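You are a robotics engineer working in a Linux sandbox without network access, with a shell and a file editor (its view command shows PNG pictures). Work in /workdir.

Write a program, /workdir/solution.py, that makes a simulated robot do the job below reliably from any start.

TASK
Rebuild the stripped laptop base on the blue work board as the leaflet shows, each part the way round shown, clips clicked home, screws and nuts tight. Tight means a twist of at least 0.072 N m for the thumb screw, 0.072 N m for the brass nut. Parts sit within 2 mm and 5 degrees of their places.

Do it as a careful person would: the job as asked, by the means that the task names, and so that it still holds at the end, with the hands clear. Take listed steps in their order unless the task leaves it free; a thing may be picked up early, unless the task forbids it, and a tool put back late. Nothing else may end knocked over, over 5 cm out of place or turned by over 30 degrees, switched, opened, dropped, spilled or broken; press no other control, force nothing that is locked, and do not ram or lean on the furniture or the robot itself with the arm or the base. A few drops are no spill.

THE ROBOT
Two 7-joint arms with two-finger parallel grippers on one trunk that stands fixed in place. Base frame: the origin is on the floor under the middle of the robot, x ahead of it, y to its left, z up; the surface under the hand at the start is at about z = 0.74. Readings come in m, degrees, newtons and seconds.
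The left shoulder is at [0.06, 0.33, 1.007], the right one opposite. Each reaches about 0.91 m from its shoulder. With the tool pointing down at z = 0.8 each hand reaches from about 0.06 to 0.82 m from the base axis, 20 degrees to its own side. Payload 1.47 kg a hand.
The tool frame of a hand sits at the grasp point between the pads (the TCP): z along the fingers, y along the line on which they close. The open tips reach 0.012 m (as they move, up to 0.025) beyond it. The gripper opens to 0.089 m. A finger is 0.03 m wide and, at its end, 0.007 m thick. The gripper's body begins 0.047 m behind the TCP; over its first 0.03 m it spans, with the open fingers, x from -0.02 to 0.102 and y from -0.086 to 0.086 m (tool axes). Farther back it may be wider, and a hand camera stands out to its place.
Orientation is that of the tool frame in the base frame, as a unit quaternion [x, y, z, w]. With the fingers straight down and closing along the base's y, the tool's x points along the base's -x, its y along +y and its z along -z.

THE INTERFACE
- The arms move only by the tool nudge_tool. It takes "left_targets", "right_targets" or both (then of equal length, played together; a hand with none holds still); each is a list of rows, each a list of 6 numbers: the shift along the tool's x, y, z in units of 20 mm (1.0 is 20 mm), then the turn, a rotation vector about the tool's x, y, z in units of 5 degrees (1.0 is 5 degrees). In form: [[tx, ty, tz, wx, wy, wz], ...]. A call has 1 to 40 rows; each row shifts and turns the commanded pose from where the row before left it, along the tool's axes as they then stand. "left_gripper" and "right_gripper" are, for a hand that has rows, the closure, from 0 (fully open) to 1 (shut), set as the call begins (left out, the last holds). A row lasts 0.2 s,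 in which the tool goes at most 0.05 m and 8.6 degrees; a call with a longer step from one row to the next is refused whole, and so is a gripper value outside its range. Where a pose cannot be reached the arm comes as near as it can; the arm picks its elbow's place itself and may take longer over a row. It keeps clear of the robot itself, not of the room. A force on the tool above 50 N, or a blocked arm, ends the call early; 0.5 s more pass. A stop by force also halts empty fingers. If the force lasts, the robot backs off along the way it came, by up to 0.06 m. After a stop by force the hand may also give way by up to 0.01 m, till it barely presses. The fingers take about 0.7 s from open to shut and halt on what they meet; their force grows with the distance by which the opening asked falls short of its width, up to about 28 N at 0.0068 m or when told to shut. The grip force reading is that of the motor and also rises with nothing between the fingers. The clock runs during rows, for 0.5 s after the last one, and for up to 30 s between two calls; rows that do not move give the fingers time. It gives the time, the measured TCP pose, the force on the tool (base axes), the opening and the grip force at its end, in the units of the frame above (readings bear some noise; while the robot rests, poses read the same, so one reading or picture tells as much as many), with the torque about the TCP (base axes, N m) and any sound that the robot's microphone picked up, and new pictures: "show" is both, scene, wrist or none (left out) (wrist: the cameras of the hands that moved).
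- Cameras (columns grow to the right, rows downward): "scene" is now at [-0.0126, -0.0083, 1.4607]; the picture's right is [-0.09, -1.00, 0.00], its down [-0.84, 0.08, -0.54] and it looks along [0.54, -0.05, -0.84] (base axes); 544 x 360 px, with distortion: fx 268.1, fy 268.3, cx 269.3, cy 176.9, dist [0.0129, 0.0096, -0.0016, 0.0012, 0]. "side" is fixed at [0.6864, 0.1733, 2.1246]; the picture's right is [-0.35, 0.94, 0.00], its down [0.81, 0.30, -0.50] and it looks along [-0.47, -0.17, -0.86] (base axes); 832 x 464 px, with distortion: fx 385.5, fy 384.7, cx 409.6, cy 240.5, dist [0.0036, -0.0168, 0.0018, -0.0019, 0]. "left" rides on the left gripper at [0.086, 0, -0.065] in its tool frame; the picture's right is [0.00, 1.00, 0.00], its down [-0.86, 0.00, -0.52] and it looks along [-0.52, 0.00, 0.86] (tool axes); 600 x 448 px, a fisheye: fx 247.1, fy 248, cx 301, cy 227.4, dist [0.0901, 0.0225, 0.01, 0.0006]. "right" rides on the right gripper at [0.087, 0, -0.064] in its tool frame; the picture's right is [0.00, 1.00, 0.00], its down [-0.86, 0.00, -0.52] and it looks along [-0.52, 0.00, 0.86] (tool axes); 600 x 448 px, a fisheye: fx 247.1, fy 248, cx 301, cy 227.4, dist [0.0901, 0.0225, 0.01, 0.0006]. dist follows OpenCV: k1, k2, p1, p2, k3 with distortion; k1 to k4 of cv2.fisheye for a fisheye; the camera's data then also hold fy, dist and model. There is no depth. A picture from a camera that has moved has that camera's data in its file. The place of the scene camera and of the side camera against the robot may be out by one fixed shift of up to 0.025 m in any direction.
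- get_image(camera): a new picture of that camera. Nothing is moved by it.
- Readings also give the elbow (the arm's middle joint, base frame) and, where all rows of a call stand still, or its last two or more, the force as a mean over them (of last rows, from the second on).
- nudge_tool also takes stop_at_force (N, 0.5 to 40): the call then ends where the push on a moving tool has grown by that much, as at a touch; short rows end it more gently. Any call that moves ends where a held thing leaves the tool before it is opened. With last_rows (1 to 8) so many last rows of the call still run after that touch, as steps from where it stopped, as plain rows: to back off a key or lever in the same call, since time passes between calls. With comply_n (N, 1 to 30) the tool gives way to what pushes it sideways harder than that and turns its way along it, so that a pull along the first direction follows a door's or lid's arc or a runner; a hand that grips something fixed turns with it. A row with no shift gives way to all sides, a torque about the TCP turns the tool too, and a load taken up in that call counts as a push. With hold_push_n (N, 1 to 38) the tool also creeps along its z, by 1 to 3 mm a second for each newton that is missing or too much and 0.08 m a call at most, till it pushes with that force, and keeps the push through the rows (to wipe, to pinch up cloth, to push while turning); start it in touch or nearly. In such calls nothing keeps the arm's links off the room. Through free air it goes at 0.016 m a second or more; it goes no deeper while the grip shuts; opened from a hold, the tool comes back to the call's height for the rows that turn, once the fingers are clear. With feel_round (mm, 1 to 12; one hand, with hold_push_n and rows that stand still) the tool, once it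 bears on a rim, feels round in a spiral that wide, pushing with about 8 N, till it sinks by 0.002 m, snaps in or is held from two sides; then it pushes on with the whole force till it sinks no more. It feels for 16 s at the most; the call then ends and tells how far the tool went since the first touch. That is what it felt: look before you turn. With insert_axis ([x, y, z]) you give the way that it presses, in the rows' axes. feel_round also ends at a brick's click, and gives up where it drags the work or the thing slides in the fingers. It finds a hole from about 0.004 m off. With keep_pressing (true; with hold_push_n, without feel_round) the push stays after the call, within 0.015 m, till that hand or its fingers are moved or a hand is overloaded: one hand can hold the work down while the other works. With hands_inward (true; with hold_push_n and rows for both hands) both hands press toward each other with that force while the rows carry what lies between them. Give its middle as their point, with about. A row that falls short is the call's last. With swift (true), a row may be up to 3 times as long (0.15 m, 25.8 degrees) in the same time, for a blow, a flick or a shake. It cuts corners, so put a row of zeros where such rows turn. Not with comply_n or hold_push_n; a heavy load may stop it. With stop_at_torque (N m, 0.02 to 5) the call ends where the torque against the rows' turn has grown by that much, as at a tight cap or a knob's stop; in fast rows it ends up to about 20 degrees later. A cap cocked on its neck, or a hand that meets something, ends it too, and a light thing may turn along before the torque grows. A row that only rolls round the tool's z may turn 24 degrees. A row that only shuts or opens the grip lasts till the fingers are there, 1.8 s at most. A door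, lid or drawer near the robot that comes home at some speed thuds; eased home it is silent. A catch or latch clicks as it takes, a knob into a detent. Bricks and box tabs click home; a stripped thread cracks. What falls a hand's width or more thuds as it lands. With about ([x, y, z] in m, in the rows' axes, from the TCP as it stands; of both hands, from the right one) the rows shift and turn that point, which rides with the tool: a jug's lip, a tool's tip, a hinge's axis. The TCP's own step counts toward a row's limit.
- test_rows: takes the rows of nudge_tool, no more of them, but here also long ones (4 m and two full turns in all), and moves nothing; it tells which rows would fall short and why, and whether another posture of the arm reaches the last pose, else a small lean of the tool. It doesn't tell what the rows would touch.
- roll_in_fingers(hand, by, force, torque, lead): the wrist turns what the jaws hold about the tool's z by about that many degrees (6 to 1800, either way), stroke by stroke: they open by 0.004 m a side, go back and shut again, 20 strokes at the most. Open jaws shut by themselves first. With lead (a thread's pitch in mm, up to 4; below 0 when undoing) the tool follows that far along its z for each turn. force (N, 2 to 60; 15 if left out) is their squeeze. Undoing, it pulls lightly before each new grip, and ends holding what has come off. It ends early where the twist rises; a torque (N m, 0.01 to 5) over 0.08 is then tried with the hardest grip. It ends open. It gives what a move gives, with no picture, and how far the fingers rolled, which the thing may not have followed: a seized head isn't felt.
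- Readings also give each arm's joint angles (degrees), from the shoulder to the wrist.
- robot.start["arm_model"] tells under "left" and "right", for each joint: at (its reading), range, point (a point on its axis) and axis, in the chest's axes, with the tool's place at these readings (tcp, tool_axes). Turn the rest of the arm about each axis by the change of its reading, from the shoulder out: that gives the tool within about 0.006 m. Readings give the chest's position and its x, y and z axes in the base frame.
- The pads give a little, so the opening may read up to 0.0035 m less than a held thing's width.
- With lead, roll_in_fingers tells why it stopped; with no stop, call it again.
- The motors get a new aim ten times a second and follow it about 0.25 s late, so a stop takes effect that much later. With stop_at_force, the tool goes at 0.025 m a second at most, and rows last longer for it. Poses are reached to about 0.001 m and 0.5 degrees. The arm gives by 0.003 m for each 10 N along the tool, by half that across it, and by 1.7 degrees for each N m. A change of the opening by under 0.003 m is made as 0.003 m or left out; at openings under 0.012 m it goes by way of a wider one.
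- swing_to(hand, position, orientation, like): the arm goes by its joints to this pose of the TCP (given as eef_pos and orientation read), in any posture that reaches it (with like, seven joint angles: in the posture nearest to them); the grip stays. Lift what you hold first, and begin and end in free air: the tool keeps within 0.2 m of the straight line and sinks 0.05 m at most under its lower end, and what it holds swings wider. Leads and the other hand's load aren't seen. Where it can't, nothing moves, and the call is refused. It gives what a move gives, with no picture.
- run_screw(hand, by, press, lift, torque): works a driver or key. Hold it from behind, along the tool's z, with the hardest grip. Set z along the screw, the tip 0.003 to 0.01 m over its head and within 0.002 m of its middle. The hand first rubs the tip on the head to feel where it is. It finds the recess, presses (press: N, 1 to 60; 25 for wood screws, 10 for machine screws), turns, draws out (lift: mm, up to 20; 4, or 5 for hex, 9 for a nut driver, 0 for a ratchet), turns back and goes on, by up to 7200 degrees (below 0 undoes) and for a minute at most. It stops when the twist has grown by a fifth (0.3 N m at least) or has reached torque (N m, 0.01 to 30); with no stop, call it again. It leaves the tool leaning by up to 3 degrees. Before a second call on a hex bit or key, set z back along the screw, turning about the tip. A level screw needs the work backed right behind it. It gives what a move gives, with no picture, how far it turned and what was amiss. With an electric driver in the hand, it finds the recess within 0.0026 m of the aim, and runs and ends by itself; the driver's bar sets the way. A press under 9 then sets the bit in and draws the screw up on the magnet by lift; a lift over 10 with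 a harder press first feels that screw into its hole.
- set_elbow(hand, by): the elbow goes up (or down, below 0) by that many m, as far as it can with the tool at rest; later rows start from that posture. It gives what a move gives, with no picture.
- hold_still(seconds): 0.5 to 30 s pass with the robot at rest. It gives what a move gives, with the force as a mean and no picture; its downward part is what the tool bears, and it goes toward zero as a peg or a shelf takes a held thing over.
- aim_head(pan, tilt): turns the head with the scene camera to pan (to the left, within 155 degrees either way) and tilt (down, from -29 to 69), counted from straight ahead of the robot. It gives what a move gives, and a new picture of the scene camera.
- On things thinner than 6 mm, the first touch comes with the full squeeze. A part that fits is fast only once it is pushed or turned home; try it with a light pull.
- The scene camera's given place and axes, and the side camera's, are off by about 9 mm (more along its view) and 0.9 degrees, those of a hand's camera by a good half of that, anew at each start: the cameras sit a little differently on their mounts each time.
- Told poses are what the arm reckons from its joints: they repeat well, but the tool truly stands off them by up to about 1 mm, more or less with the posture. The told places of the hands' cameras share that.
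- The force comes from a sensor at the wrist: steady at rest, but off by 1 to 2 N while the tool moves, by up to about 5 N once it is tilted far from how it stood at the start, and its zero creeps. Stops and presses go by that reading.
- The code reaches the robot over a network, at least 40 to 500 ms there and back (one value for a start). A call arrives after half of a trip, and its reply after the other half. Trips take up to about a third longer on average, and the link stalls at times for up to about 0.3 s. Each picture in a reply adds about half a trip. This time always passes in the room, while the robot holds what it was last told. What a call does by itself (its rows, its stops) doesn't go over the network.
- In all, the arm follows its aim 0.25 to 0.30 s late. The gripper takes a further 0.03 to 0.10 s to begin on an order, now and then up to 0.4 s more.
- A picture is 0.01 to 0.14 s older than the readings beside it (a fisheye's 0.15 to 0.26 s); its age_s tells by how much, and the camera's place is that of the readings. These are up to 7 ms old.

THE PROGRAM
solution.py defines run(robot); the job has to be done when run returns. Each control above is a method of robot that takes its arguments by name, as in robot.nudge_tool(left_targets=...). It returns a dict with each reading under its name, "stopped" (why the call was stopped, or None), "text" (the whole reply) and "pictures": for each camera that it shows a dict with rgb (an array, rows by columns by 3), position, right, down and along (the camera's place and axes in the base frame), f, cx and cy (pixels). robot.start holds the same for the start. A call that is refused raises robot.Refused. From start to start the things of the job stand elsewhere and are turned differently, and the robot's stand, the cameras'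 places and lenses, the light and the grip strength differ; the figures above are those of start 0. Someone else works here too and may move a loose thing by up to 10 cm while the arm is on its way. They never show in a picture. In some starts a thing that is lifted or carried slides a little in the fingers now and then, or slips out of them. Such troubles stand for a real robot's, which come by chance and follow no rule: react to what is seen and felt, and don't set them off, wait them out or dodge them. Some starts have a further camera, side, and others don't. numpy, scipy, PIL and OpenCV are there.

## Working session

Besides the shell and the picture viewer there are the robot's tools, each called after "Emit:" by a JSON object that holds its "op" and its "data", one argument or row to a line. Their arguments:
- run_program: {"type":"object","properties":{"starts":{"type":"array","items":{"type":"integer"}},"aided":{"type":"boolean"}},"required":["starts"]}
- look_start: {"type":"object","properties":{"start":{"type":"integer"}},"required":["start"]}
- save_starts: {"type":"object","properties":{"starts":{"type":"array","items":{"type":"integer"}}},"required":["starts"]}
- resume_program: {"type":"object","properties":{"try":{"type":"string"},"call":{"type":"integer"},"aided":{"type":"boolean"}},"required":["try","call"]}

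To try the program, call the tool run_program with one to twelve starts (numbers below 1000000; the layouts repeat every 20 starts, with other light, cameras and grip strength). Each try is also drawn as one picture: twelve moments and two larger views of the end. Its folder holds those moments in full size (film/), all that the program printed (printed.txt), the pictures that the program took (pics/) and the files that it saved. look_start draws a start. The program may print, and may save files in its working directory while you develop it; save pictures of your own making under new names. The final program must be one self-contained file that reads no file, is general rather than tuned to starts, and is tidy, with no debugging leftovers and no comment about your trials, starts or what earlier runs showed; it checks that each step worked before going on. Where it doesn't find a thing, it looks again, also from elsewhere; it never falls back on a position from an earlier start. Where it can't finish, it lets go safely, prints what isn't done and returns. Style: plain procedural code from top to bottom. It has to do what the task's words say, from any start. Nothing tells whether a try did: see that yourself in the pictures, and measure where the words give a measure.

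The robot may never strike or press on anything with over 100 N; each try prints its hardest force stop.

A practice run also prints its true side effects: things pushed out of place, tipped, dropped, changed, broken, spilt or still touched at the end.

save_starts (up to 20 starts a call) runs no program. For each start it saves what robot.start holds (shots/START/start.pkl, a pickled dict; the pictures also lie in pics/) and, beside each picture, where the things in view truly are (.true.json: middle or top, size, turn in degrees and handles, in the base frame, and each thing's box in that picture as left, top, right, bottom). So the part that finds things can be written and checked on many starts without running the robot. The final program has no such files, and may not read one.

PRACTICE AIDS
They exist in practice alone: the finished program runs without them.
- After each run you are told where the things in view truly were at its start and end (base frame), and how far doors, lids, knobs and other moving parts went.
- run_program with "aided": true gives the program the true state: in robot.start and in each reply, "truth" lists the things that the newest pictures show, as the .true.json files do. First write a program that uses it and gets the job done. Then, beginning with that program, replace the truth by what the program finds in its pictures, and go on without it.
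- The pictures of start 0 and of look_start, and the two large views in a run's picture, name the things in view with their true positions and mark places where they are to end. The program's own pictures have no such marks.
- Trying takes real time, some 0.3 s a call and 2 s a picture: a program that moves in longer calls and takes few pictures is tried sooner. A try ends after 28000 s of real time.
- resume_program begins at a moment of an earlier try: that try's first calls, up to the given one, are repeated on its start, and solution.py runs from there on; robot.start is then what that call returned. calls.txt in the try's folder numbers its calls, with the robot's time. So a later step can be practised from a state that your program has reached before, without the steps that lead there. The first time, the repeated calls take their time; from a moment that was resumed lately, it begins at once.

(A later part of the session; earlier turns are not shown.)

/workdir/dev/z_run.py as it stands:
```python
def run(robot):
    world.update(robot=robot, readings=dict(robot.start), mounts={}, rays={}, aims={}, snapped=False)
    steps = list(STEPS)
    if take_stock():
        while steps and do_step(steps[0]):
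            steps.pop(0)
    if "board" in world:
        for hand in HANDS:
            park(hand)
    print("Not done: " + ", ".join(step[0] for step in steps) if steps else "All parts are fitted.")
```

View /tmp/a.png

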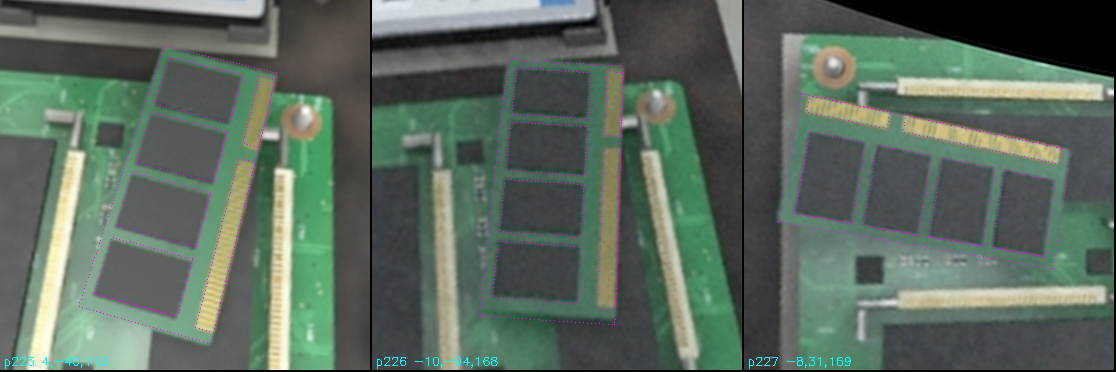

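```bash
cd /workdir/dev; wc -l p*.py z_run.py; cat p1_geom.py p2_models.py
```

```text
   95 p1_geom.py
  205 p2_models.py
   33 p2b_colour.py
   31 p2c_tones.py
  152 p3_fit.py
  192 p4_robot.py
  343 p5_look.py
   33 p6_calib.py
  201 p7_plan.py
  212 p8_about.py
  364 p9_handle.py
   10 z_run.py
 1871 total
"""Rebuilds the stripped laptop base, part by part, in the order of the leaflet."""
import itertools
import math
import re

import cv2
import numpy as np
from scipy.optimize import least_squares
from scipy.spatial.transform import Rotation

# Lengths are in mm and angles in degrees; metres appear only in the talk with the robot.
# A pose is a 4 x 4 matrix. A part's own frame has its origin under the part's middle and
# the axes that the laptop base has when the part is fitted: x to the back, y to the left.


# ---------------------------------------------------------------- poses and cameras

def shift(x=0.0, y=0.0, z=0.0):
    pose = np.eye(4)
    pose[:3, 3] = x, y, z
    return pose


def spin(vector):
    pose = np.eye(4)
    pose[:3, :3] = Rotation.from_rotvec(vector, degrees=True).as_matrix()
    return pose


def turn(axis, angle):
    return spin(np.eye(3)["xyz".index(axis)] * angle)


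def inverse(pose):
    return np.linalg.inv(pose)


def carry(pose, points):
    return np.asarray(points, float) @ pose[:3, :3].T + pose[:3, 3]


def unit(vectors):
    return vectors / (np.linalg.norm(vectors, axis=-1, keepdims=True) + 1e-12)


def rotation_of(pose):
    return Rotation.from_matrix(pose[:3, :3]).as_rotvec(degrees=True)


def yaw_of(pose):
    return math.degrees(math.atan2(pose[1, 0] - pose[0, 1], pose[0, 0] + pose[1, 1]))


def tilt_of(pose):
    return math.degrees(math.acos(np.clip(pose[2, 2], -1, 1)))


def close(first, second, distance, angle):
    off = inverse(first) @ second
    return np.linalg.norm(off[:3, 3]) <= distance and np.linalg.norm(rotation_of(off)) <= angle


def frame(origin, z, x):
    """A pose with its z along a direction and its x as near as can be to another."""
    pose = shift(*origin)
    y = unit(np.cross(z, x))
    pose[:3, :3] = np.array([np.cross(y, unit(z)), y, unit(z)]).T
    return pose


def wrap(angle, period=360.0):
    return (angle + period / 2) % period - period / 2


def project(view, points):
    """Pixels at which a view shows points that are given in the robot's frame."""
    q = (np.asarray(points, float) - view["pose"][:3, 3]) @ view["pose"][:3, :3]
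    k = view["dist"]
    if view["model"] == "fisheye":
        radius = np.hypot(q[..., 0], q[..., 1]) + 1e-9
        angle = np.arctan2(radius, q[..., 2])
        a2 = angle * angle
        scale = angle * (1 + a2 * (k[0] + a2 * (k[1] + a2 * (k[2] + a2 * k[3])))) / radius
    else:
        depth = np.maximum(q[..., 2], 1e-3)
        r2 = np.minimum((q[..., 0] ** 2 + q[..., 1] ** 2) / depth ** 2, 4.0)
        scale = (1 + r2 * (k[0] + r2 * k[1])) / depth
    return np.stack([q[..., 0] * scale * view["f"] + view["cx"], q[..., 1] * scale * view["fy"] + view["cy"]], -1)


def sample(image, pixels):
    pixels = pixels.astype(np.float32)
    return cv2.remap(image, pixels[..., 0], pixels[..., 1], cv2.INTER_LINEAR, borderMode=cv2.BORDER_REPLICATE)


# ---------------------------------------------------------------- shapes of the things

def prism(ring, z0, z1, top, side=None, place=np.eye(4)):
    """A convex solid: an anticlockwise outline raised from z0 to z1. With z0 == z1 it is a print."""
    ring = np.array(ring, float)
    count = len(ring)
    along = unit(np.roll(ring, -1, 0) - ring)
    normals = np.r_[np.c_[along[:, 1], -along[:, 0], np.zeros(count)], [[0, 0, 1], [0, 0, -1]]]
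    printed = z0 == z1
    upper = carry(place, np.c_[ring, np.full(count, z1 + 0.02 * printed)])
    lower = carry(place, np.c_[ring, np.full(count, z0)])
    normals = normals @ place[:3, :3].T
    edges = []
    for i in range(count):
        j = (i + 1) % count
        edges.append((upper[i], upper[j], normals[-2], normals[-2] if printed else normals[i], True))
        if not printed:
            edges.append((lower[i], lower[j], normals[-1], normals[i], True))
            edges.append((lower[j], upper[j], normals[i], normals[j], normals[i] @ normals[j] < 0.6))
    corners = np.r_[upper, lower]
    middle = (corners.min(0) + corners.max(0)) / 2
    return {"normals": normals, "limits": np.sum(normals * np.r_[upper, upper[:1], lower[:1]], 1),
            "colours": [side or top] * count + [top, side or top], "edges": edges, "corners": corners,
            "middle": middle, "radius": np.linalg.norm(corners - middle, axis=1).max(), "printed": printed}


def arc(x, y, radius, first, last, count):
    angles = np.radians(np.linspace(first, last, count))
    return list(zip(x + radius * np.cos(angles), y + radius * np.sin(angles)))


def box(x0, x1, y0, y1, z0, z1, top, side=None, corner=0.0):
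    ring = [(x1, y1), (x0, y1), (x0, y0), (x1, y0)]
    if corner:
        inset = [(x1 - corner, y1 - corner), (x0 + corner, y1 - corner), (x0 + corner, y0 + corner), (x1 - corner, y0 + corner)]
        ring = [p for i, (x, y) in enumerate(inset) for p in arc(x, y, corner, 90 * i, 90 * i + 90, 4)]
    return prism(ring, z0, z1, top, side)


def disc(x, y, radius, z0, z1, top, side=None, place=np.eye(4)):
    count = 24 if radius > 3 else 12
    return prism(arc(x, y, radius * (1 + 3.3 / count ** 2), 0, 360 - 360 / count, count), z0, z1, top, side, place)


def oval(half_length, radius, z, colour):
    return prism(arc(0, half_length - radius, radius, 0, 180, 9) + arc(0, radius - half_length, radius, 180, 360, 9), z, z, colour)


def pipe(points, z, radius, colour):
    solids = []
    for (x0, y0), (x1, y1) in zip(points, points[1:]):
        place = shift(x0, y0, z) @ turn("z", math.degrees(math.atan2(y1 - y0, x1 - x0))) @ turn("y", 90)
        solids.append(disc(0, 0, radius, -0.4, math.hypot(x1 - x0, y1 - y0) + 0.4, colour, place=place))
    return solids


def guides(x0, x1, y0, y1, z0, z1, leg, colour):
    """Four angles round the corners of a rectangle."""
    solids = []
    for x, inward_x in ((x0, 1), (x1, -1)):
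        for y, inward_y in ((y0, 1), (y1, -1)):
            for length_x, length_y in ((leg, 0), (0, leg)):
                solids.append(box(*sorted([x - 2 * inward_x, x + length_x * inward_x]),
                                  *sorted([y - 2 * inward_y, y + length_y * inward_y]), z0, z1, colour))
    return solids


SHAPES = {
    "base": [
        box(-105, 105, -150, 150, -3, 0, "shell"),
        box(55, 97, -62, 130, 0, 0, "panel"), box(42, 94, -130, -78, 0, 0, "panel"),
        box(-76, 38, -145, 34.5, 0, 0, "panel"), box(-68, 22, 47, 113.5, 0, 0, "panel"),
        box(-57, 13, 98, 104, 0, 1.6, "black"), box(-57, 13, 56, 62, 0, 1.6, "black"),
        box(17.5, 20.5, 65, 95, 0, 5.5, "any"), box(28, 42, 80, 90, 0, 4.4, "plastic"),
        box(-55, 5, 141, 145.5, 0, 4.4, "plastic"), box(27, 45.7, 128.2, 149, 0, 4.3, "any"),
        *[disc(x, y, 4, 0, 4.4, "plastic") for x, y in ((35, 98), (35, 72), (1, 128), (-51, 128))],
        *[disc(x, y, 3.4, 0, 7, "plastic") for x, y in ((28, -138), (6, -20), (-46, -20), (-54, -100), (-8, -92))],
        *[disc(x, y, 4.9, 0, 7, "plastic") for x, y in ((28, 22), (-64, -138))],
        *[disc(x, y, 2, 0, 13, "any") for x, y in ((28, 22), (-64, -138))],
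        *[disc(-90, y, 2.2, 0, 9, "any") for y in (130, 70, -70, -130)],
        *[box(x - 4.4, x + 4.4, y - 4.4, y + 4.4, 0, 7, "brass", "plastic", 1.5) for x, y in ((28, -66), (-64, 22))],
        *guides(52, 100, -66.5, 134.5, 0, 6.8, 16, "plastic"), *guides(39.7, 96.3, -132.3, -75.7, 0, 5.2, 10, "plastic"),
        *guides(-61.4, 17.4, 52.6, 107.4, 0, 5.5, 10, "plastic"),
        *[box(x0, x1, y, y + 2.7, 0, 11.4, "shell") for x0, x1, y in ((48.5, 105, 147.3), (-105, -64, 147.3), (0, 105, -150), (-105, -47, -150))],
        box(102.3, 105, -150, -67, 0, 11.4, "shell"), box(95, 105, 140, 150, 0, 14.3, "shell"), box(95, 105, -150, -145, 0, 14.3, "shell"),
        *[box(*sorted([x * x0, x * 113.5]), *sorted([y * y0, y * 158.5]), -3, 3.5, "shell")
          for x in (1, -1) for y in (1, -1) for x0, y0 in ((106, 120.5), (75, 151))]],
    "fan": [
        prism(arc(10, 10, 18, 0, 90, 8) + [(-28, 28), (-28, -28), (28, -28)], 0, 10, "casing", "black"),
        disc(-1, 1, 16.7, 10, 10, "black"),
        box(-39, -28, -8, 8, 0, 3, "cream")],
    "speaker": [
        box(-8, 8, -24, 24, 0, 13, "charcoal", "black", corner=2),
        box(-6, 6, 24, 35, 0, 4.5, "blue"), box(-6, 6, -35, -24, 0, 4.5, "blue"),
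        disc(0, 29.7, 2.3, 4.5, 4.5, "hole"), disc(0, -29.7, 2.3, 4.5, 4.5, "hole"),
        oval(15.4, 5.6, 13.2, "trim"), oval(12.9, 3.9, 13.21, "charcoal")],
    "drive": [
        box(-39, 39, -27, 27, 0, 8, "white", "black", corner=2),
        box(23, 33, -22, 22, 8, 8, "blue"),
        box(35, 39, -13, 13, 8, 8, "gold")],
    "switch card": [
        box(-8, 8, -18, 18, 0, 2, "orange", corner=2),
        box(-7, 7, -7, 7, 2, 9, "steel"),
        disc(0, 0, 4, 9, 9, "black"),
        disc(0, 13, 1.75, 2, 2, "hole"), disc(0, -13, 1.75, 2, 2, "hole")],
    "port card": [
        box(-32, 32, -11, 11, 0, 1.6, "red", corner=2),
        box(3, 17, -3, 11, 1.6, 8.6, "steel"), box(-17, -3, -3, 11, 1.6, 8.6, "steel"),
        disc(26, -6, 1.8, 1.6, 1.6, "hole"), disc(-26, -6, 1.8, 1.6, 1.6, "hole")],
    "jack": [
        box(-7, 7, -8, 8, 0, 13, "black"),
        box(-7, 7, 2.2, 8, 13, 13, "orange"),
        box(-5, -1, -7.8, -4.4, 13, 13, "red"),
        disc(0, 6.5, 4.6, 8, 8, "orange", place=turn("z", 180) @ turn("x", 90)),
        disc(0, 6.5, 2.6, 8.01, 8.01, "hole", place=turn("z", 180) @ turn("x", 90))],
    "mainboard": [
        box(-54, 54, -88, 88, 0, 1.6, "green", corner=3),
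        *[disc(x, y, 5.2, 1.6, 1.6, "ring") for x, y in ((46, 80), (-46, 80), (46, -8), (-46, -80))],
        box(13, 35, 8, 68, 1.6, 4.6, "bed"), box(-39, -17, 8, 68, 1.6, 4.6, "bed"),
        box(39.8, 43.6, 11, 65, 1.6, 5.1, "cream"), box(-12.4, -8.6, 11, 65, 1.6, 5.1, "cream"),
        box(-10, 30, -54, -14, 1.6, 4.8, "cream"),
        box(-44.5, -23.5, -38, -14, 1.6, 4.6, "bed"),
        disc(-32, -59, 10, 1.6, 3.6, "bed"), box(-38, -26, -61, -57, 3.6, 3.6, "gold"),
        box(35.4, 44, -48.6, -19.6, 1.6, 8.6, "plastic"),
        box(7, 15, -88, -74, 1.6, 7.6, "steel"), box(-10, 5, -88, -74, 1.6, 8.6, "steel"), box(-28, -13, -88, -74, 1.6, 13.6, "steel"),
        *[disc(10, y, 3, 1.6, 8, "brass") for y in (-6, -62)], *[disc(10, y, 1.4, 8, 13, "steel") for y in (-6, -62)],
        *guides(8.7, 39.3, 3.7, 72.3, 1.6, 6.6, 7, "steel"), *guides(-43.3, -12.7, 3.7, 72.3, 1.6, 6.6, 7, "steel"),
        *guides(-47.8, -20.2, -41.3, -10.7, 1.6, 6.5, 6, "steel")],
    "screw": [
        disc(0, 0, 6.15, -9.6, -1.8, "any", "knurl", turn("x", 180)), disc(0, 0, 3.5, 0, 1.8, "knurl"), disc(0, 0, 1.45, -5.2, 0, "thread")],
    "processor": [
        prism([(17.5, 17.5), (-11.5, 17.5), (-17.5, 11.5), (-17.5, -17.5), (17.5, -17.5)], 0, 1.5, "green"),
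        prism([(-6.5, 17.5), (-11.5, 17.5), (-17.5, 11.5), (-17.5, 6.5)], 1.5, 1.5, "gold"),
        box(-11, 12.6, -12.6, 11, 1.5, 2.7, "white", corner=1.5)],
    "heat sink": [
        box(-16.7, 16.7, -19.7, 19.7, 0, 2, "copper", corner=1),
        box(-6, 6, 19.7, 34, 0, 1.6, "steel"), box(-6, 6, -34, -19.7, 0, 1.6, "steel"),
        disc(0, 28, 1.9, 1.6, 1.6, "hole"), disc(0, -28, 1.9, 1.6, 1.6, "hole"),
        box(51, 100, -52.3, -42, -17, 1.5, "fins"),
        *pipe([(-13, 0), (16, 0), (28, -2.5), (35, -9), (38, -19), (39, -33), (43, -43), (54, -47), (100, -47)], 4.8, 2.9, "copper")],
    "nut": [
        disc(0, 0, 6.25, 1.2, 10, "brass", "dull brass"), disc(0, 0, 6.3, -1.5, -1.15, "brass", "dull brass", turn("x", 180)),
        disc(0, 0, 4.4, -1.2, 0, "brass", "dull brass", turn("x", 180)),
        disc(0, 0, 1.6, 10, 10, "hole"), disc(0, 0, 1.6, 0, 0, "hole", place=turn("x", 180))],
    "memory": [
        box(-15, 15, -34, 34, 0, 3, "green"),
        box(11, 15, -31.5, 9, 3, 3, "gold"), box(11, 15, 13, 32, 3, 3, "gold"),
        *[box(-12.4, 6.5, y - 6.5, y + 6.5, 3, 4.2, "black") for y in (-24, -8, 8, 24)]],
    "cell": [disc(0, 0, 10, 0, 3.2, "white", "steel")],
    "radio card": [
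        box(-13.5, 13.5, -15, 15, 0, 1.4, "blue"),
        box(9.5, 13.5, -13.5, 13.5, 1.4, 1.4, "any"),
        box(-10, 7, -12, 12, 1.4, 2.9, "white")],
    "battery": [
        box(-24, 24, -100, 100, 0, 18, "black", corner=1),
        box(-18.1, 18.1, -22, 78.3, 18, 18, "white"), box(-18.1, 18.1, 78.3, 92.2, 18, 18, "red"),
        box(-24, -17, -76, -54, 18, 18, "gold")],
    "board": [box(-200, 140, -440, 440, -11, -3, "board", "hole")],
    "pad": [box(-11, 11, -13, 13, 0, 17, "pink")],
    "sticker": [box(-6.5, 6.5, -45, 45, 0, 0.1, "cream")],
    "foam": [
        box(-11, 11, -45, 45, 0, 9, "pink"),
        disc(0, 25, 1.7, 9, 9, "hole"), disc(0, -25, 1.7, 9, 9, "hole")],
}


# The ways in which a thing can lie, if there are more than one.
LIES = {
    "speaker": [np.eye(4), turn("y", 25), turn("y", 90)],
    "jack": [np.eye(4), turn("y", 90), turn("y", -90), turn("x", 90), turn("x", -90), turn("y", 180)],
    "nut": [np.eye(4), turn("y", 90)],
    "screw": [turn("y", 90)],
    "heat sink": [np.eye(4), spin([-4, -9, 0])],
}

ROUND = ("screw", "nut", "cell")
SMALL = ("screw", "nut", "jack", "speaker")

# The turn about its own upright axis after which a thing looks the same again, if less than a full turn.
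PERIODS = {"switch card": 180, "foam": 180, "sticker": 180}

# Turns after which a thing looks much the same, so that they have to be tried out.
QUARTERS = [turn("z", angle) for angle in (90, 180, 270)]
LOOKALIKES = {
    "fan": QUARTERS, "processor": QUARTERS, "radio card": QUARTERS, "switch card": [], "cell": [],
    "heat sink": [spin([8, 0, 0]), spin([-8, 0, 0]), spin([0, 8, 0]), spin([0, -8, 0])],
    "speaker": [turn("y", angle) for angle in (25, -25, 90, -90, 180)],
    "jack": [spin(vector) for vector in Rotation.create_group("O").as_rotvec(degrees=True)],
    "screw": [turn("z", angle) @ turn("y", 90) for angle in range(0, 360, 30)],
    "nut": [turn("z", angle) @ turn("y", 90) for angle in range(0, 360, 30)] + [np.eye(4)],
}


def corners_of(solids, pose=np.eye(4)):
    return carry(pose, np.concatenate([solid["corners"] for solid in solids]))


def middle_of(name, pose):
    return carry(pose, SHAPES[name][0]["middle"])


def solids_of(thing):
    return thing.get("solids") or SHAPES[thing["name"]]
```

```bash
cd /workdir/dev; cat p4_robot.py
```

```text
# ---------------------------------------------------------------- moving the hands

HANDS = ("left", "right")
DOWN = np.diag([-1.0, 1.0, -1.0, 1.0])
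FULL_GAP = 88.8
REACH = 712.0

world = {}


def ask(control, **arguments):
    reply = getattr(world["robot"], control)(**arguments)
    world["readings"].update(reply)
    world["snapped"] |= "snap" in reply["text"] or "click" in reply["text"]
    world["aims"].pop(arguments.get("hand"), None)
    return reply


def side_of(hand):
    return 1 if hand == "left" else -1


def other_hand(hand):
    return HANDS[1 - HANDS.index(hand)]


def reading(hand, name):
    return np.array(world["readings"][f"{hand}_{name}"], float)


def tool_pose(hand):
    pose = shift(*1000 * reading(hand, "eef_pos"))
    pose[:3, :3] = Rotation.from_quat(reading(hand, "orientation")).as_matrix()
    return pose


def gap_of(hand):
    return 1000 * float(reading(hand, "finger_gap"))


def tip_length(gap):
    """How far the fingertips reach beyond the tool's point; they swing on an arc as they close."""
    return math.sqrt(54.5 ** 2 - (gap / 2 - 8.5) ** 2) - 29


def fingers(gap, margin=0.0):
    """The two fingers as solids in the tool's frame: pad, backing and link."""
    solids = []
    for half_width, inner, outer, behind, length in ((15, 0, 7, 0, 40), (11, 7, 14, 17, 43), (20, 3, 48, 45, 50)):
        end = tip_length(gap) - behind + margin
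        for side in (1, -1):
            y0, y1 = sorted([side * (gap / 2 + inner - margin), side * (gap / 2 + outer + margin)])
            solids.append(box(-half_width - margin, half_width + margin, y0, y1, end - length, end, "black"))
    return solids


def from_shoulder(hand, point):
    """Distance and bearing of a point from a hand's shoulder, seen from above."""
    x, y = np.array(point[:2]) - 1000 * np.array(world["readings"]["arm_model"][hand]["point"][0][:2])
    return math.hypot(x, y), math.degrees(math.atan2(y, x))


def wrist_angle(hand, pose):
    """The turn of the wrist that a pose needs, from 0 to 360; the wrist cannot pass from one end to the other."""
    return (yaw_of(pose @ DOWN) - from_shoulder(hand, pose[:3, 3])[1]) % 360


def present_wrist_angle(hand):
    joint = reading(hand, "joint angles")[6]
    by_joint = 180 + side_of(hand) * joint
    return by_joint + wrap(wrist_angle(hand, tool_pose(hand)) - by_joint)


def upright(hand, point, wrist):
    """The tool pointing down at a point, with the wrist at the given angle."""
    return shift(*point) @ turn("z", wrist + from_shoulder(hand, point)[1]) @ DOWN


def aim_of(hand):
    """The pose that the motors aim at. Rows count from it, and the tool stands within a millimetre of it."""
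    return world["aims"].get(hand, tool_pose(hand))


def aim_after(hand, poses, text):
    """Where the motors aim after a call that was to go through these poses."""
    tool, aim = tool_pose(hand), poses[-1]
    if "row's line" in text:
        row = min(int(re.search(r"stopped in row (\d+)", text)[1]), len(poses) - 1)
        way = unit((poses[row] - poses[row - 1])[:3, 3])
        aim = shift(*way * (way @ (tool - poses[row])[:3, 3])) @ poses[row]
        return aim if close(aim, tool, 2, 2) else tool
    if "stopped" in text or "out of reach" in text:
        return tool
    if np.linalg.norm(reading(hand, "force")) > 3 or not close(poses[-3:][0], aim, 10, 4):
        return aim if close(aim, tool, 6, 4) else tool
    off = inverse(aim) @ tool
    return aim @ shift(*0.25 * off[:3, 3]) @ spin(0.25 * rotation_of(off)) if close(aim, tool, 1.4, 1.5) else tool


def play(poses, **options):
    """One call: each hand goes from its aim, the first of its poses, through the others, one row for each."""
    for hand, mine in poses.items():
        steps = [inverse(before) @ after for before, after in zip(mine, mine[1:])]
        options[f"{hand}_targets"] = [np.round(np.r_[step[:3, 3] / 20, rotation_of(step) / 5], 6).tolist() for step in steps]
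    reply = ask("nudge_tool", **options)
    for hand, mine in poses.items():
        world["aims"][hand] = tool_pose(hand) if "hold_push_n" in options else aim_after(hand, mine, reply["text"])
    return reply


def poses_through(hand, stops, stride):
    """Poses a row apart that lead from a hand's aim through the given stops, turning the way that its wrist allows."""
    poses, wrist = [aim_of(hand)], present_wrist_angle(hand)
    for stop in stops:
        start = poses[-1]
        yaws = [yaw_of(pose @ DOWN) for pose in (start, stop)]
        leans = [rotation_of(turn("z", -yaw) @ pose @ DOWN) for yaw, pose in zip(yaws, (start, stop))]
        sweep = from_shoulder(hand, stop[:3, 3])[1] - from_shoulder(hand, start[:3, 3])[1]
        twist = wrap(yaws[1] - yaws[0])
        if abs(wrist + twist - sweep - 180) > max(192, abs(wrist - 180) + 8):
            twist -= math.copysign(360, wrist + twist - sweep - 180)
        wrist += twist - sweep
        way = stop[:3, 3] - start[:3, 3]
        count = math.ceil(max(np.linalg.norm(way) / stride, math.hypot(twist, np.linalg.norm(leans[1] - leans[0])) / 8.2, 1))
        for share in np.arange(1, count + 1) / count:
            poses.append(shift(*start[:3, 3] + share * way) @ turn("z", yaws[0] + share * twist)
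                         @ spin(leans[0] + share * (leans[1] - leans[0])) @ DOWN)
    return poses


def closure(gap):
    return float(np.clip(1 - gap / FULL_GAP, 0, 1))


def move(paths, gaps=None, stride=45.0, rest=0, **options):
    """Takes each hand through its list of stops, then rests for some rows. Returns the last reply."""
    poses = {hand: poses_through(hand, stops, stride) for hand, stops in paths.items()}
    count = max(len(mine) for mine in poses.values()) + rest
    poses = {hand: mine + mine[-1:] * (count - len(mine)) for hand, mine in poses.items()}
    options.update({f"{hand}_gripper": closure(gap) for hand, gap in (gaps or {}).items()})
    for first in range(0, count - 1, 40):
        reply = play({hand: mine[first:first + 41] for hand, mine in poses.items()}, **options)
        if reply["stopped"] or "out of reach" in reply["text"]:
            break
    return reply


def stay(hand, rows, **options):
    return play({hand: [aim_of(hand)] * (rows + 1)}, **options)


def set_gap(hand, gap):
    return stay(hand, 1, **{f"{hand}_gripper": closure(gap)})


def advance(hand, pose, force, stride=2.0):
    """Goes toward a pose till it meets a force. Returns how far short of the pose it ended."""
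    move({hand: [pose]}, stride=stride, stop_at_force=force)
    return float((pose[:3, 3] - tool_pose(hand)[:3, 3]) @ pose[:3, 2])


def withdraw(hand, distance, rest=0):
    move({hand: [aim_of(hand) @ shift(0, 0, -distance)]}, stride=8, rest=rest)


def pushed(hand, pose, depth):
    """The aim that presses straight down from a pose; under load the arm also gives outward, away from its shoulder."""
    outward = turn("z", from_shoulder(hand, pose[:3, 3])[1])[:3, 0]
    return shift(*-depth * (0.5 * outward + [0, 0, 1])) @ pose


def raise_elbow(hand):
    """Brings the elbow back over the line from shoulder to hand, if it has swung out."""
    distance, bearing = from_shoulder(hand, 1000 * reading(hand, "elbow"))
    aside = distance * math.sin(math.radians(bearing - from_shoulder(hand, tool_pose(hand)[:3, 3])[1]))
    if abs(aside) > 130 and tilt_of(tool_pose(hand) @ DOWN) < 30:
        before = tool_pose(hand)
        ask("set_elbow", hand=hand, by=0.3)
        note("elbow", hand, aside, reading(hand, "elbow"), reading(hand, "joint angles"), inverse(before) @ tool_pose(hand))


def swing(hand, pose):
    """Goes by the joints to a pose in free air, with the elbow above the line from shoulder to hand."""
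    side = side_of(hand)
    like = [-side * from_shoulder(hand, pose[:3, 3])[1], 5, 0, 110, 0, 65, side * (wrist_angle(hand, pose) - 180)]
    try:
        ask("swing_to", hand=hand, position=(pose[:3, 3] / 1000).tolist(),
            orientation=Rotation.from_matrix(pose[:3, :3]).as_quat().tolist(), like=like)
    except world["robot"].Refused:
        move({hand: [pose]})
```

```bash
cd /workdir/dev; cat p2b_colour.py p2c_tones.py p3_fit.py p6_calib.py
```

```text
# ---------------------------------------------------------------- colours

# Usual brightness, blueness and greenness of each material, then the spread of each.
COLOURS = {
    "any": (0.00, 0.10, 0.00, 0.90, 0.70, 0.30),
    "hole": (-0.80, 0.10, 0.00, 0.55, 0.70, 0.18),
    "shell": (-0.85, 0.05, -0.01, 0.38, 0.07, 0.03),
    "panel": (0.39, 0.05, 0.02, 0.14, 0.04, 0.02),
    "plastic": (-0.22, 0.09, 0.01, 0.38, 0.05, 0.03),
    "casing": (0.39, 0.11, 0.03, 0.12, 0.05, 0.02),
    "black": (-0.75, 0.20, 0.00, 0.33, 0.13, 0.03),
    "charcoal": (-0.62, 0.16, 0.00, 0.28, 0.05, 0.025),
    "bed": (-0.50, 0.16, 0.02, 0.25, 0.06, 0.06),
    "cream": (0.35, 0.00, 0.05, 0.25, 0.13, 0.04),
    "blue": (0.03, 0.96, 0.06, 0.23, 0.14, 0.04),
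    "trim": (0.20, 0.12, 0.01, 0.30, 0.05, 0.02),
    "steel": (0.20, 0.10, 0.02, 0.42, 0.15, 0.06),
    "knurl": (0.08, 0.17, 0.01, 0.36, 0.10, 0.02),
    "thread": (-0.45, 0.15, 0.02, 0.30, 0.20, 0.04),
    "white": (0.56, 0.17, 0.00, 0.15, 0.04, 0.02),
    "gold": (0.23, -0.38, 0.15, 0.25, 0.18, 0.05),
    "orange": (0.07, -0.72, 0.15, 0.21, 0.17, 0.05),
    "red": (-0.17, -0.59, -0.35, 0.19, 0.21, 0.08),
    "green": (-0.13, 0.28, 0.30, 0.27, 0.09, 0.09),
    "ring": (0.09, -0.16, 0.02, 0.38, 0.27, 0.03),
    "copper": (0.05, -0.59, -0.03, 0.29, 0.16, 0.03),
    "fins": (-0.77, -0.33, -0.09, 0.37, 0.36, 0.06),
    "brass": (0.00, -0.45, 0.18, 0.40, 0.18, 0.07),
    "pink": (0.35, -0.06, -0.16, 0.20, 0.05, 0.02),
    "board": (-0.10, 0.73, 0.02, 0.20, 0.06, 0.02),
    "table": (-0.16, 0.11, 0.01, 0.17, 0.06, 0.02),
    "dull brass": (-0.45, -0.20, 0.14, 0.35, 0.30, 0.06),
}
COLOUR_NAMES = list(COLOURS)
COLOUR_TABLE = np.array(list(COLOURS.values()), np.float32)


def tones_of(picture):
    """Brightness, blueness and greenness of each pixel, in light that is evened out by the blue board's colour."""
    small = cv2.resize(picture, None, fx=0.125, fy=0.125, interpolation=cv2.INTER_AREA) + 4
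    logs = np.log(small)
    blueness = logs[..., 2] - logs[..., 0]
    board = (blueness > 0.45) & (blueness < 1.2) & (small[..., 1] > 40) & (small[..., 1] > small[..., 0] * 1.2)
    gains = np.ones(3)
    if board.sum() > 20:
        middle = np.median(logs[board], 0)
        board &= np.abs(logs - middle).max(2) < 0.5
        weight = cv2.GaussianBlur(board.astype(np.float32), (0, 0), 7)
        shading = cv2.GaussianBlur((logs - middle).mean(2) * board, (0, 0), 7) / (weight + 0.05)
        gains = np.exp(-cv2.resize(shading, picture.shape[1::-1]))[..., None] * (np.array([75, 115, 165]) / np.exp(middle))
    red, green, blue = np.log(picture * gains + 10).astype(np.float32).transpose(2, 0, 1)
    return np.dstack([(red + green + blue) / 3 - 4.8, blue - red, green - (red + blue) / 2])


def likeness(tones, colours):
    table = COLOUR_TABLE[colours]
    return 0.1 + 0.9 * np.exp(-0.25 * np.sum(((tones - table[..., :3]) / table[..., 3:]) ** 2, -1))


def density(tones, middle, spread):
    """A bell with long tails: how usual these tones are for a colour."""
    return (1 + np.sum(((tones - middle) / spread) ** 2, -1) / 5) ** -4 / np.prod(spread, -1)


# ---------------------------------------------------------------- fitting a shape to pictures

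def cast(solids, eye, targets):
    """First solid face on the line from the eye to each target: its colour, and the share of the way to it."""
    lines = targets - eye
    lengths = np.linalg.norm(lines, axis=1)
    nearest = np.full(len(targets), np.inf)
    colours = np.full(len(targets), COLOUR_NAMES.index("any"))
    for solid in solids:
        to_middle = solid["middle"] - eye
        near = np.flatnonzero(to_middle @ to_middle - (lines @ to_middle / lengths) ** 2 <= solid["radius"] ** 2)
        if len(near) == 0:
            continue
        rates = lines[near] @ solid["normals"].T
        rates[np.abs(rates) < 1e-9] = 1e-9
        shares = (solid["limits"] - solid["normals"] @ eye) / rates
        entries = np.where(rates < 0, shares, -np.inf)
        faces = entries.argmax(1)
        entry = entries.max(1)
        hit = (entry > 0) & (entry < np.where(rates > 0, shares, np.inf).min(1)) & (entry < nearest[near])
        nearest[near[hit]] = entry[hit]
        colours[near[hit]] = np.array([COLOUR_NAMES.index(c) for c in solid["colours"]])[faces[hit]]
    return colours, nearest


def in_sight(view, points, blockers=()):
    """Which points lie in the usable part of the picture with no finger or other blocker before them."""
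    pixels = project(view, points)
    height, width = view["tones"].shape[:2]
    seen = (pixels[:, 0] > 5) & (pixels[:, 0] < width - 6) & (pixels[:, 1] > 5) & (pixels[:, 1] < height - 6)
    if view["model"] == "fisheye":
        seen &= (np.hypot(pixels[:, 0] - width / 2, pixels[:, 1] - height / 2) < 0.49 * width) & (pixels[:, 1] < 0.87 * height)
    for solids, pose in list(view["blockers"]) + list(blockers):
        back = inverse(pose)
        seen &= cast(solids, carry(back, view["pose"][:3, 3]), carry(back, points))[1] > 1
    return seen


def outline(solids, pose, view, blockers=(), most=450):
    """Points on the edges that the view shows, with each edge's direction and the colours to both sides."""
    eye = carry(inverse(pose), view["pose"][:3, 3])
    start, end, first, second, sharp = (np.array(column) for column in zip(*[e for s in solids for e in s["edges"]]))
    faces_first, faces_second = np.sum((eye - start) * first, 1) > 0, np.sum((eye - start) * second, 1) > 0
    shown = (faces_first != faces_second) | (faces_first & sharp)
    start, end = start[shown], end[shown]
    lengths = np.linalg.norm(end - start, axis=1)
    pixel = np.linalg.norm(start.mean(0) - eye) / view["f"]
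    steps = np.arange(0.3 * pixel, lengths.sum(), max(1.2 * pixel, lengths.sum() / (2 * most)))
    index = np.searchsorted(np.cumsum(lengths), steps)
    along = unit(end - start)[index]
    points = end[index] - along * (np.cumsum(lengths)[index] - steps)[:, None]
    distances = np.linalg.norm(points - eye, axis=1)
    aside = unit(np.cross(along, points - eye)) * (distances / view["f"])[:, None]
    colours, shares = cast(solids, eye, np.r_[points - 1.2 * aside, points + 1.2 * aside, points - 0.2 * aside, points + 0.2 * aside])
    colours, shares = colours.reshape(4, -1), shares.reshape(4, -1)
    keep = (shares[2:].min(0) > 1 - 1.5 / distances) & (colours[0] != colours[1]) & np.all(colours[:2] == colours[2:], 0)
    keep &= in_sight(view, carry(pose, points), blockers)
    return points[keep], along[keep], aside[keep], colours[0, keep], colours[1, keep]


def edge_strengths(solids, pose, view, reach, blockers=()):
    """For each outline point, how much the picture looks like that edge at steps along its normal."""
    points, along, aside, before, after = outline(solids, pose, view, blockers)
    if len(points) < 8:
        return None
    pixels = project(view, carry(pose, points))
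    tangents = unit(project(view, carry(pose, points + 0.1 * along)) - pixels)
    normals = np.c_[-tangents[:, 1], tangents[:, 0]]
    normals *= np.sign(np.sum(normals * (project(view, carry(pose, points + aside)) - pixels), 1))[:, None]
    steps = np.arange(-reach - 2, reach + 2.01, 0.5)
    line = pixels[:, None] + normals[:, None] * steps[:, None]
    grey = sum(sample(view["picture"], line + tangents[:, None] * k) for k in (-0.8, 0, 0.8)) / 3
    slopes = np.linalg.norm(grey[:, 5:-3] - grey[:, 3:-5], axis=2)
    tones = sample(view["tones"], line)
    match = 1.0
    for near, far, colours, beyond in ((tones[:, :-8], tones[:, 8:], before, after), (tones[:, 8:], tones[:, :-8], after, before)):
        match = match * likeness(near, colours[:, None])
        match[beyond == 0] *= 1.05 - 0.6 * likeness(far[beyond == 0], colours[beyond == 0, None])
    return {"points": points, "pixels": pixels, "normals": normals, "steps": steps[4:-4], "slopes": slopes,
            "strengths": slopes / (slopes + 12) * match}


def edge_offsets(edges, expected, reach):
    """The likeliest place of each edge along its normal, to a fraction of a pixel, and its weight."""
    slopes, steps = edges["slopes"], edges["steps"]
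    peaks = np.zeros(slopes.shape, bool)
    peaks[:, 1:-1] = (slopes[:, 1:-1] >= slopes[:, :-2]) & (slopes[:, 1:-1] > slopes[:, 2:])
    rated = edges["strengths"] * peaks / (1 + ((steps - expected[:, None]) / reach) ** 4)
    rows, best = np.arange(len(slopes)), np.clip(rated.argmax(1), 1, len(steps) - 2)
    left, middle, right = slopes[rows, best - 1], slopes[rows, best], slopes[rows, best + 1]
    return steps[best] + 0.25 * np.clip((left - right) / np.minimum(left - 2 * middle + right, -1e-6), -1, 1), rated[rows, best]


def common_offset(edges, reach):
    """The shift of the whole outline in the picture that suits all edges best, as offsets along the normals."""
    grid = np.arange(-reach, reach + 0.1, 0.75)
    shifts = np.array([(u, v) for u in grid for v in grid if math.hypot(u, v) <= reach])
    offsets = edges["normals"] @ shifts.T
    columns = np.clip(np.rint((offsets - edges["steps"][0]) * 2).astype(int), 0, len(edges["steps"]) - 1)
    totals = np.take_along_axis(edges["strengths"], columns, 1).sum(0)
    return offsets[:, np.argmax(totals * (1 - 0.1 * np.sum(shifts ** 2, 1) / reach ** 2))]


def adjust(scene, spreads, reaches, searches=True):
    """Least squares on edges. scene(values) lists (solids, pose, view, blockers); spreads are the values' priors.

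    Returns the values and the share of outline points that ended on an edge of the picture."""
    spreads = np.array(spreads, float)
    values, agreement = np.zeros(len(spreads)), 0.0
    for stage, reach in enumerate(reaches):
        found = []
        for number, (solids, pose, view, blockers) in enumerate(scene(values)):
            edges = edge_strengths(solids, pose, view, reach + 1, blockers)
            if edges:
                rough = searches and stage == 0
                expected = common_offset(edges, reach) if rough else np.zeros(len(edges["points"]))
                offsets, weights = edge_offsets(edges, expected, min(reach, 2.5) if rough else reach)
                found.append((number, edges, offsets, weights))
        if not found:
            return values, 0.0

        def misses(trial):
            placed = scene(trial)
            return np.concatenate([np.sum((project(placed[n][2], carry(placed[n][1], e["points"])) - e["pixels"]) * e["normals"], 1) - o
                                   for n, e, o, _ in found])

        weights = np.concatenate([w for *_, w in found])
        errors = misses(values)
        rates = np.array([(misses(values + 0.01 * step) - errors) / 0.01 for step in np.eye(len(values))]).T
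        change = np.zeros(len(values))
        for softness in np.geomspace(reach, max(0.4, reach / 4), 5):
            trust = 2 * weights / (1 + ((errors + rates @ change) / softness) ** 2)
            change = -np.linalg.solve((rates.T * trust) @ rates + np.diag(spreads ** -2), (rates.T * trust) @ errors + values / spreads ** 2)
        values = values + change
        agreement = float(np.mean(np.minimum(weights / 0.15, 1) * np.exp(-(errors + rates @ change) ** 2)))
    return values, agreement


def fit(solids, pose, views, spreads, reaches=(6, 3, 2, 1.5), axes=np.eye(4), blockers=()):
    """Refines a pose. The spreads limit its shifts along and turns about the given axes, through its middle."""
    corners = np.concatenate([s["corners"] for s in solids])
    pivot = shift(*carry(pose, corners.mean(0)))
    pivot[:3, :3] = axes[:3, :3]
    local = inverse(pivot) @ pose

    def moved(values):
        return pivot @ shift(*values[:3]) @ spin(values[3:]) @ local

    values, agreement = adjust(lambda v: [(solids, moved(v), view, blockers) for view in views], spreads, reaches)
    return moved(values), agreement


# ---------------------------------------------------------------- calibrating the hand cameras

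def remounted(view, mount):
    return {**view, "pose": view["tool"] @ mount}


def solve_mount(views, base):
    """How a hand's camera really sits, and where the base lies, from views of the base at several wrist angles."""
    solids, mount, spreads = SHAPES["base"], world["mounts"][views[0]["camera"]], np.array([8, 8, 8, 1, 1, 1, 20, 20, 0.05, 0.1, 0.1, 5])
    marks = np.array([(60, 0, 0), (-60, 0, 0), (0, -120, 0), (0, 60, 0)])

    def changed(values):
        return mount @ shift(*values[:3]) @ spin(values[3:6]), base @ shift(*values[6:9]) @ spin(values[9:])

    def misses(values):
        trial, pose = changed(values)
        gaps = [carry(view["tool"] @ trial @ from_camera, marks) - carry(pose, marks) for view, from_camera in seen]
        return np.r_[np.ravel(gaps), values / spreads]

    def scene(values):
        trial, pose = changed(values)
        return [(solids, pose, remounted(view, trial), ()) for view in views]

    for _ in range(2):
        seen = []
        for view in (remounted(view, mount) for view in views):
            guesses = [base] + candidates("base", [view], base[:2, 3], (30, 30), base[2, 3] - 3, 1)
            pose, agreement = max((fit(solids, guess, [view], [8, 8, 8, 1.5, 1.5, 2], (16, 8, 4, 2, 1.5)) for guess in guesses), key=lambda f: f[1])
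            if agreement > 0.45:
                seen.append((view, inverse(view["pose"]) @ pose))
        mount, base = changed(least_squares(misses, np.zeros(12), loss="soft_l1", f_scale=0.5).x)
    values, agreement = adjust(scene, [3, 3, 3, 1, 1, 1, 3, 3, 0.01, 0.05, 0.05, 1], (3, 2, 1.5), False)
    return (*changed(values), agreement * len(seen) / len(views))
```

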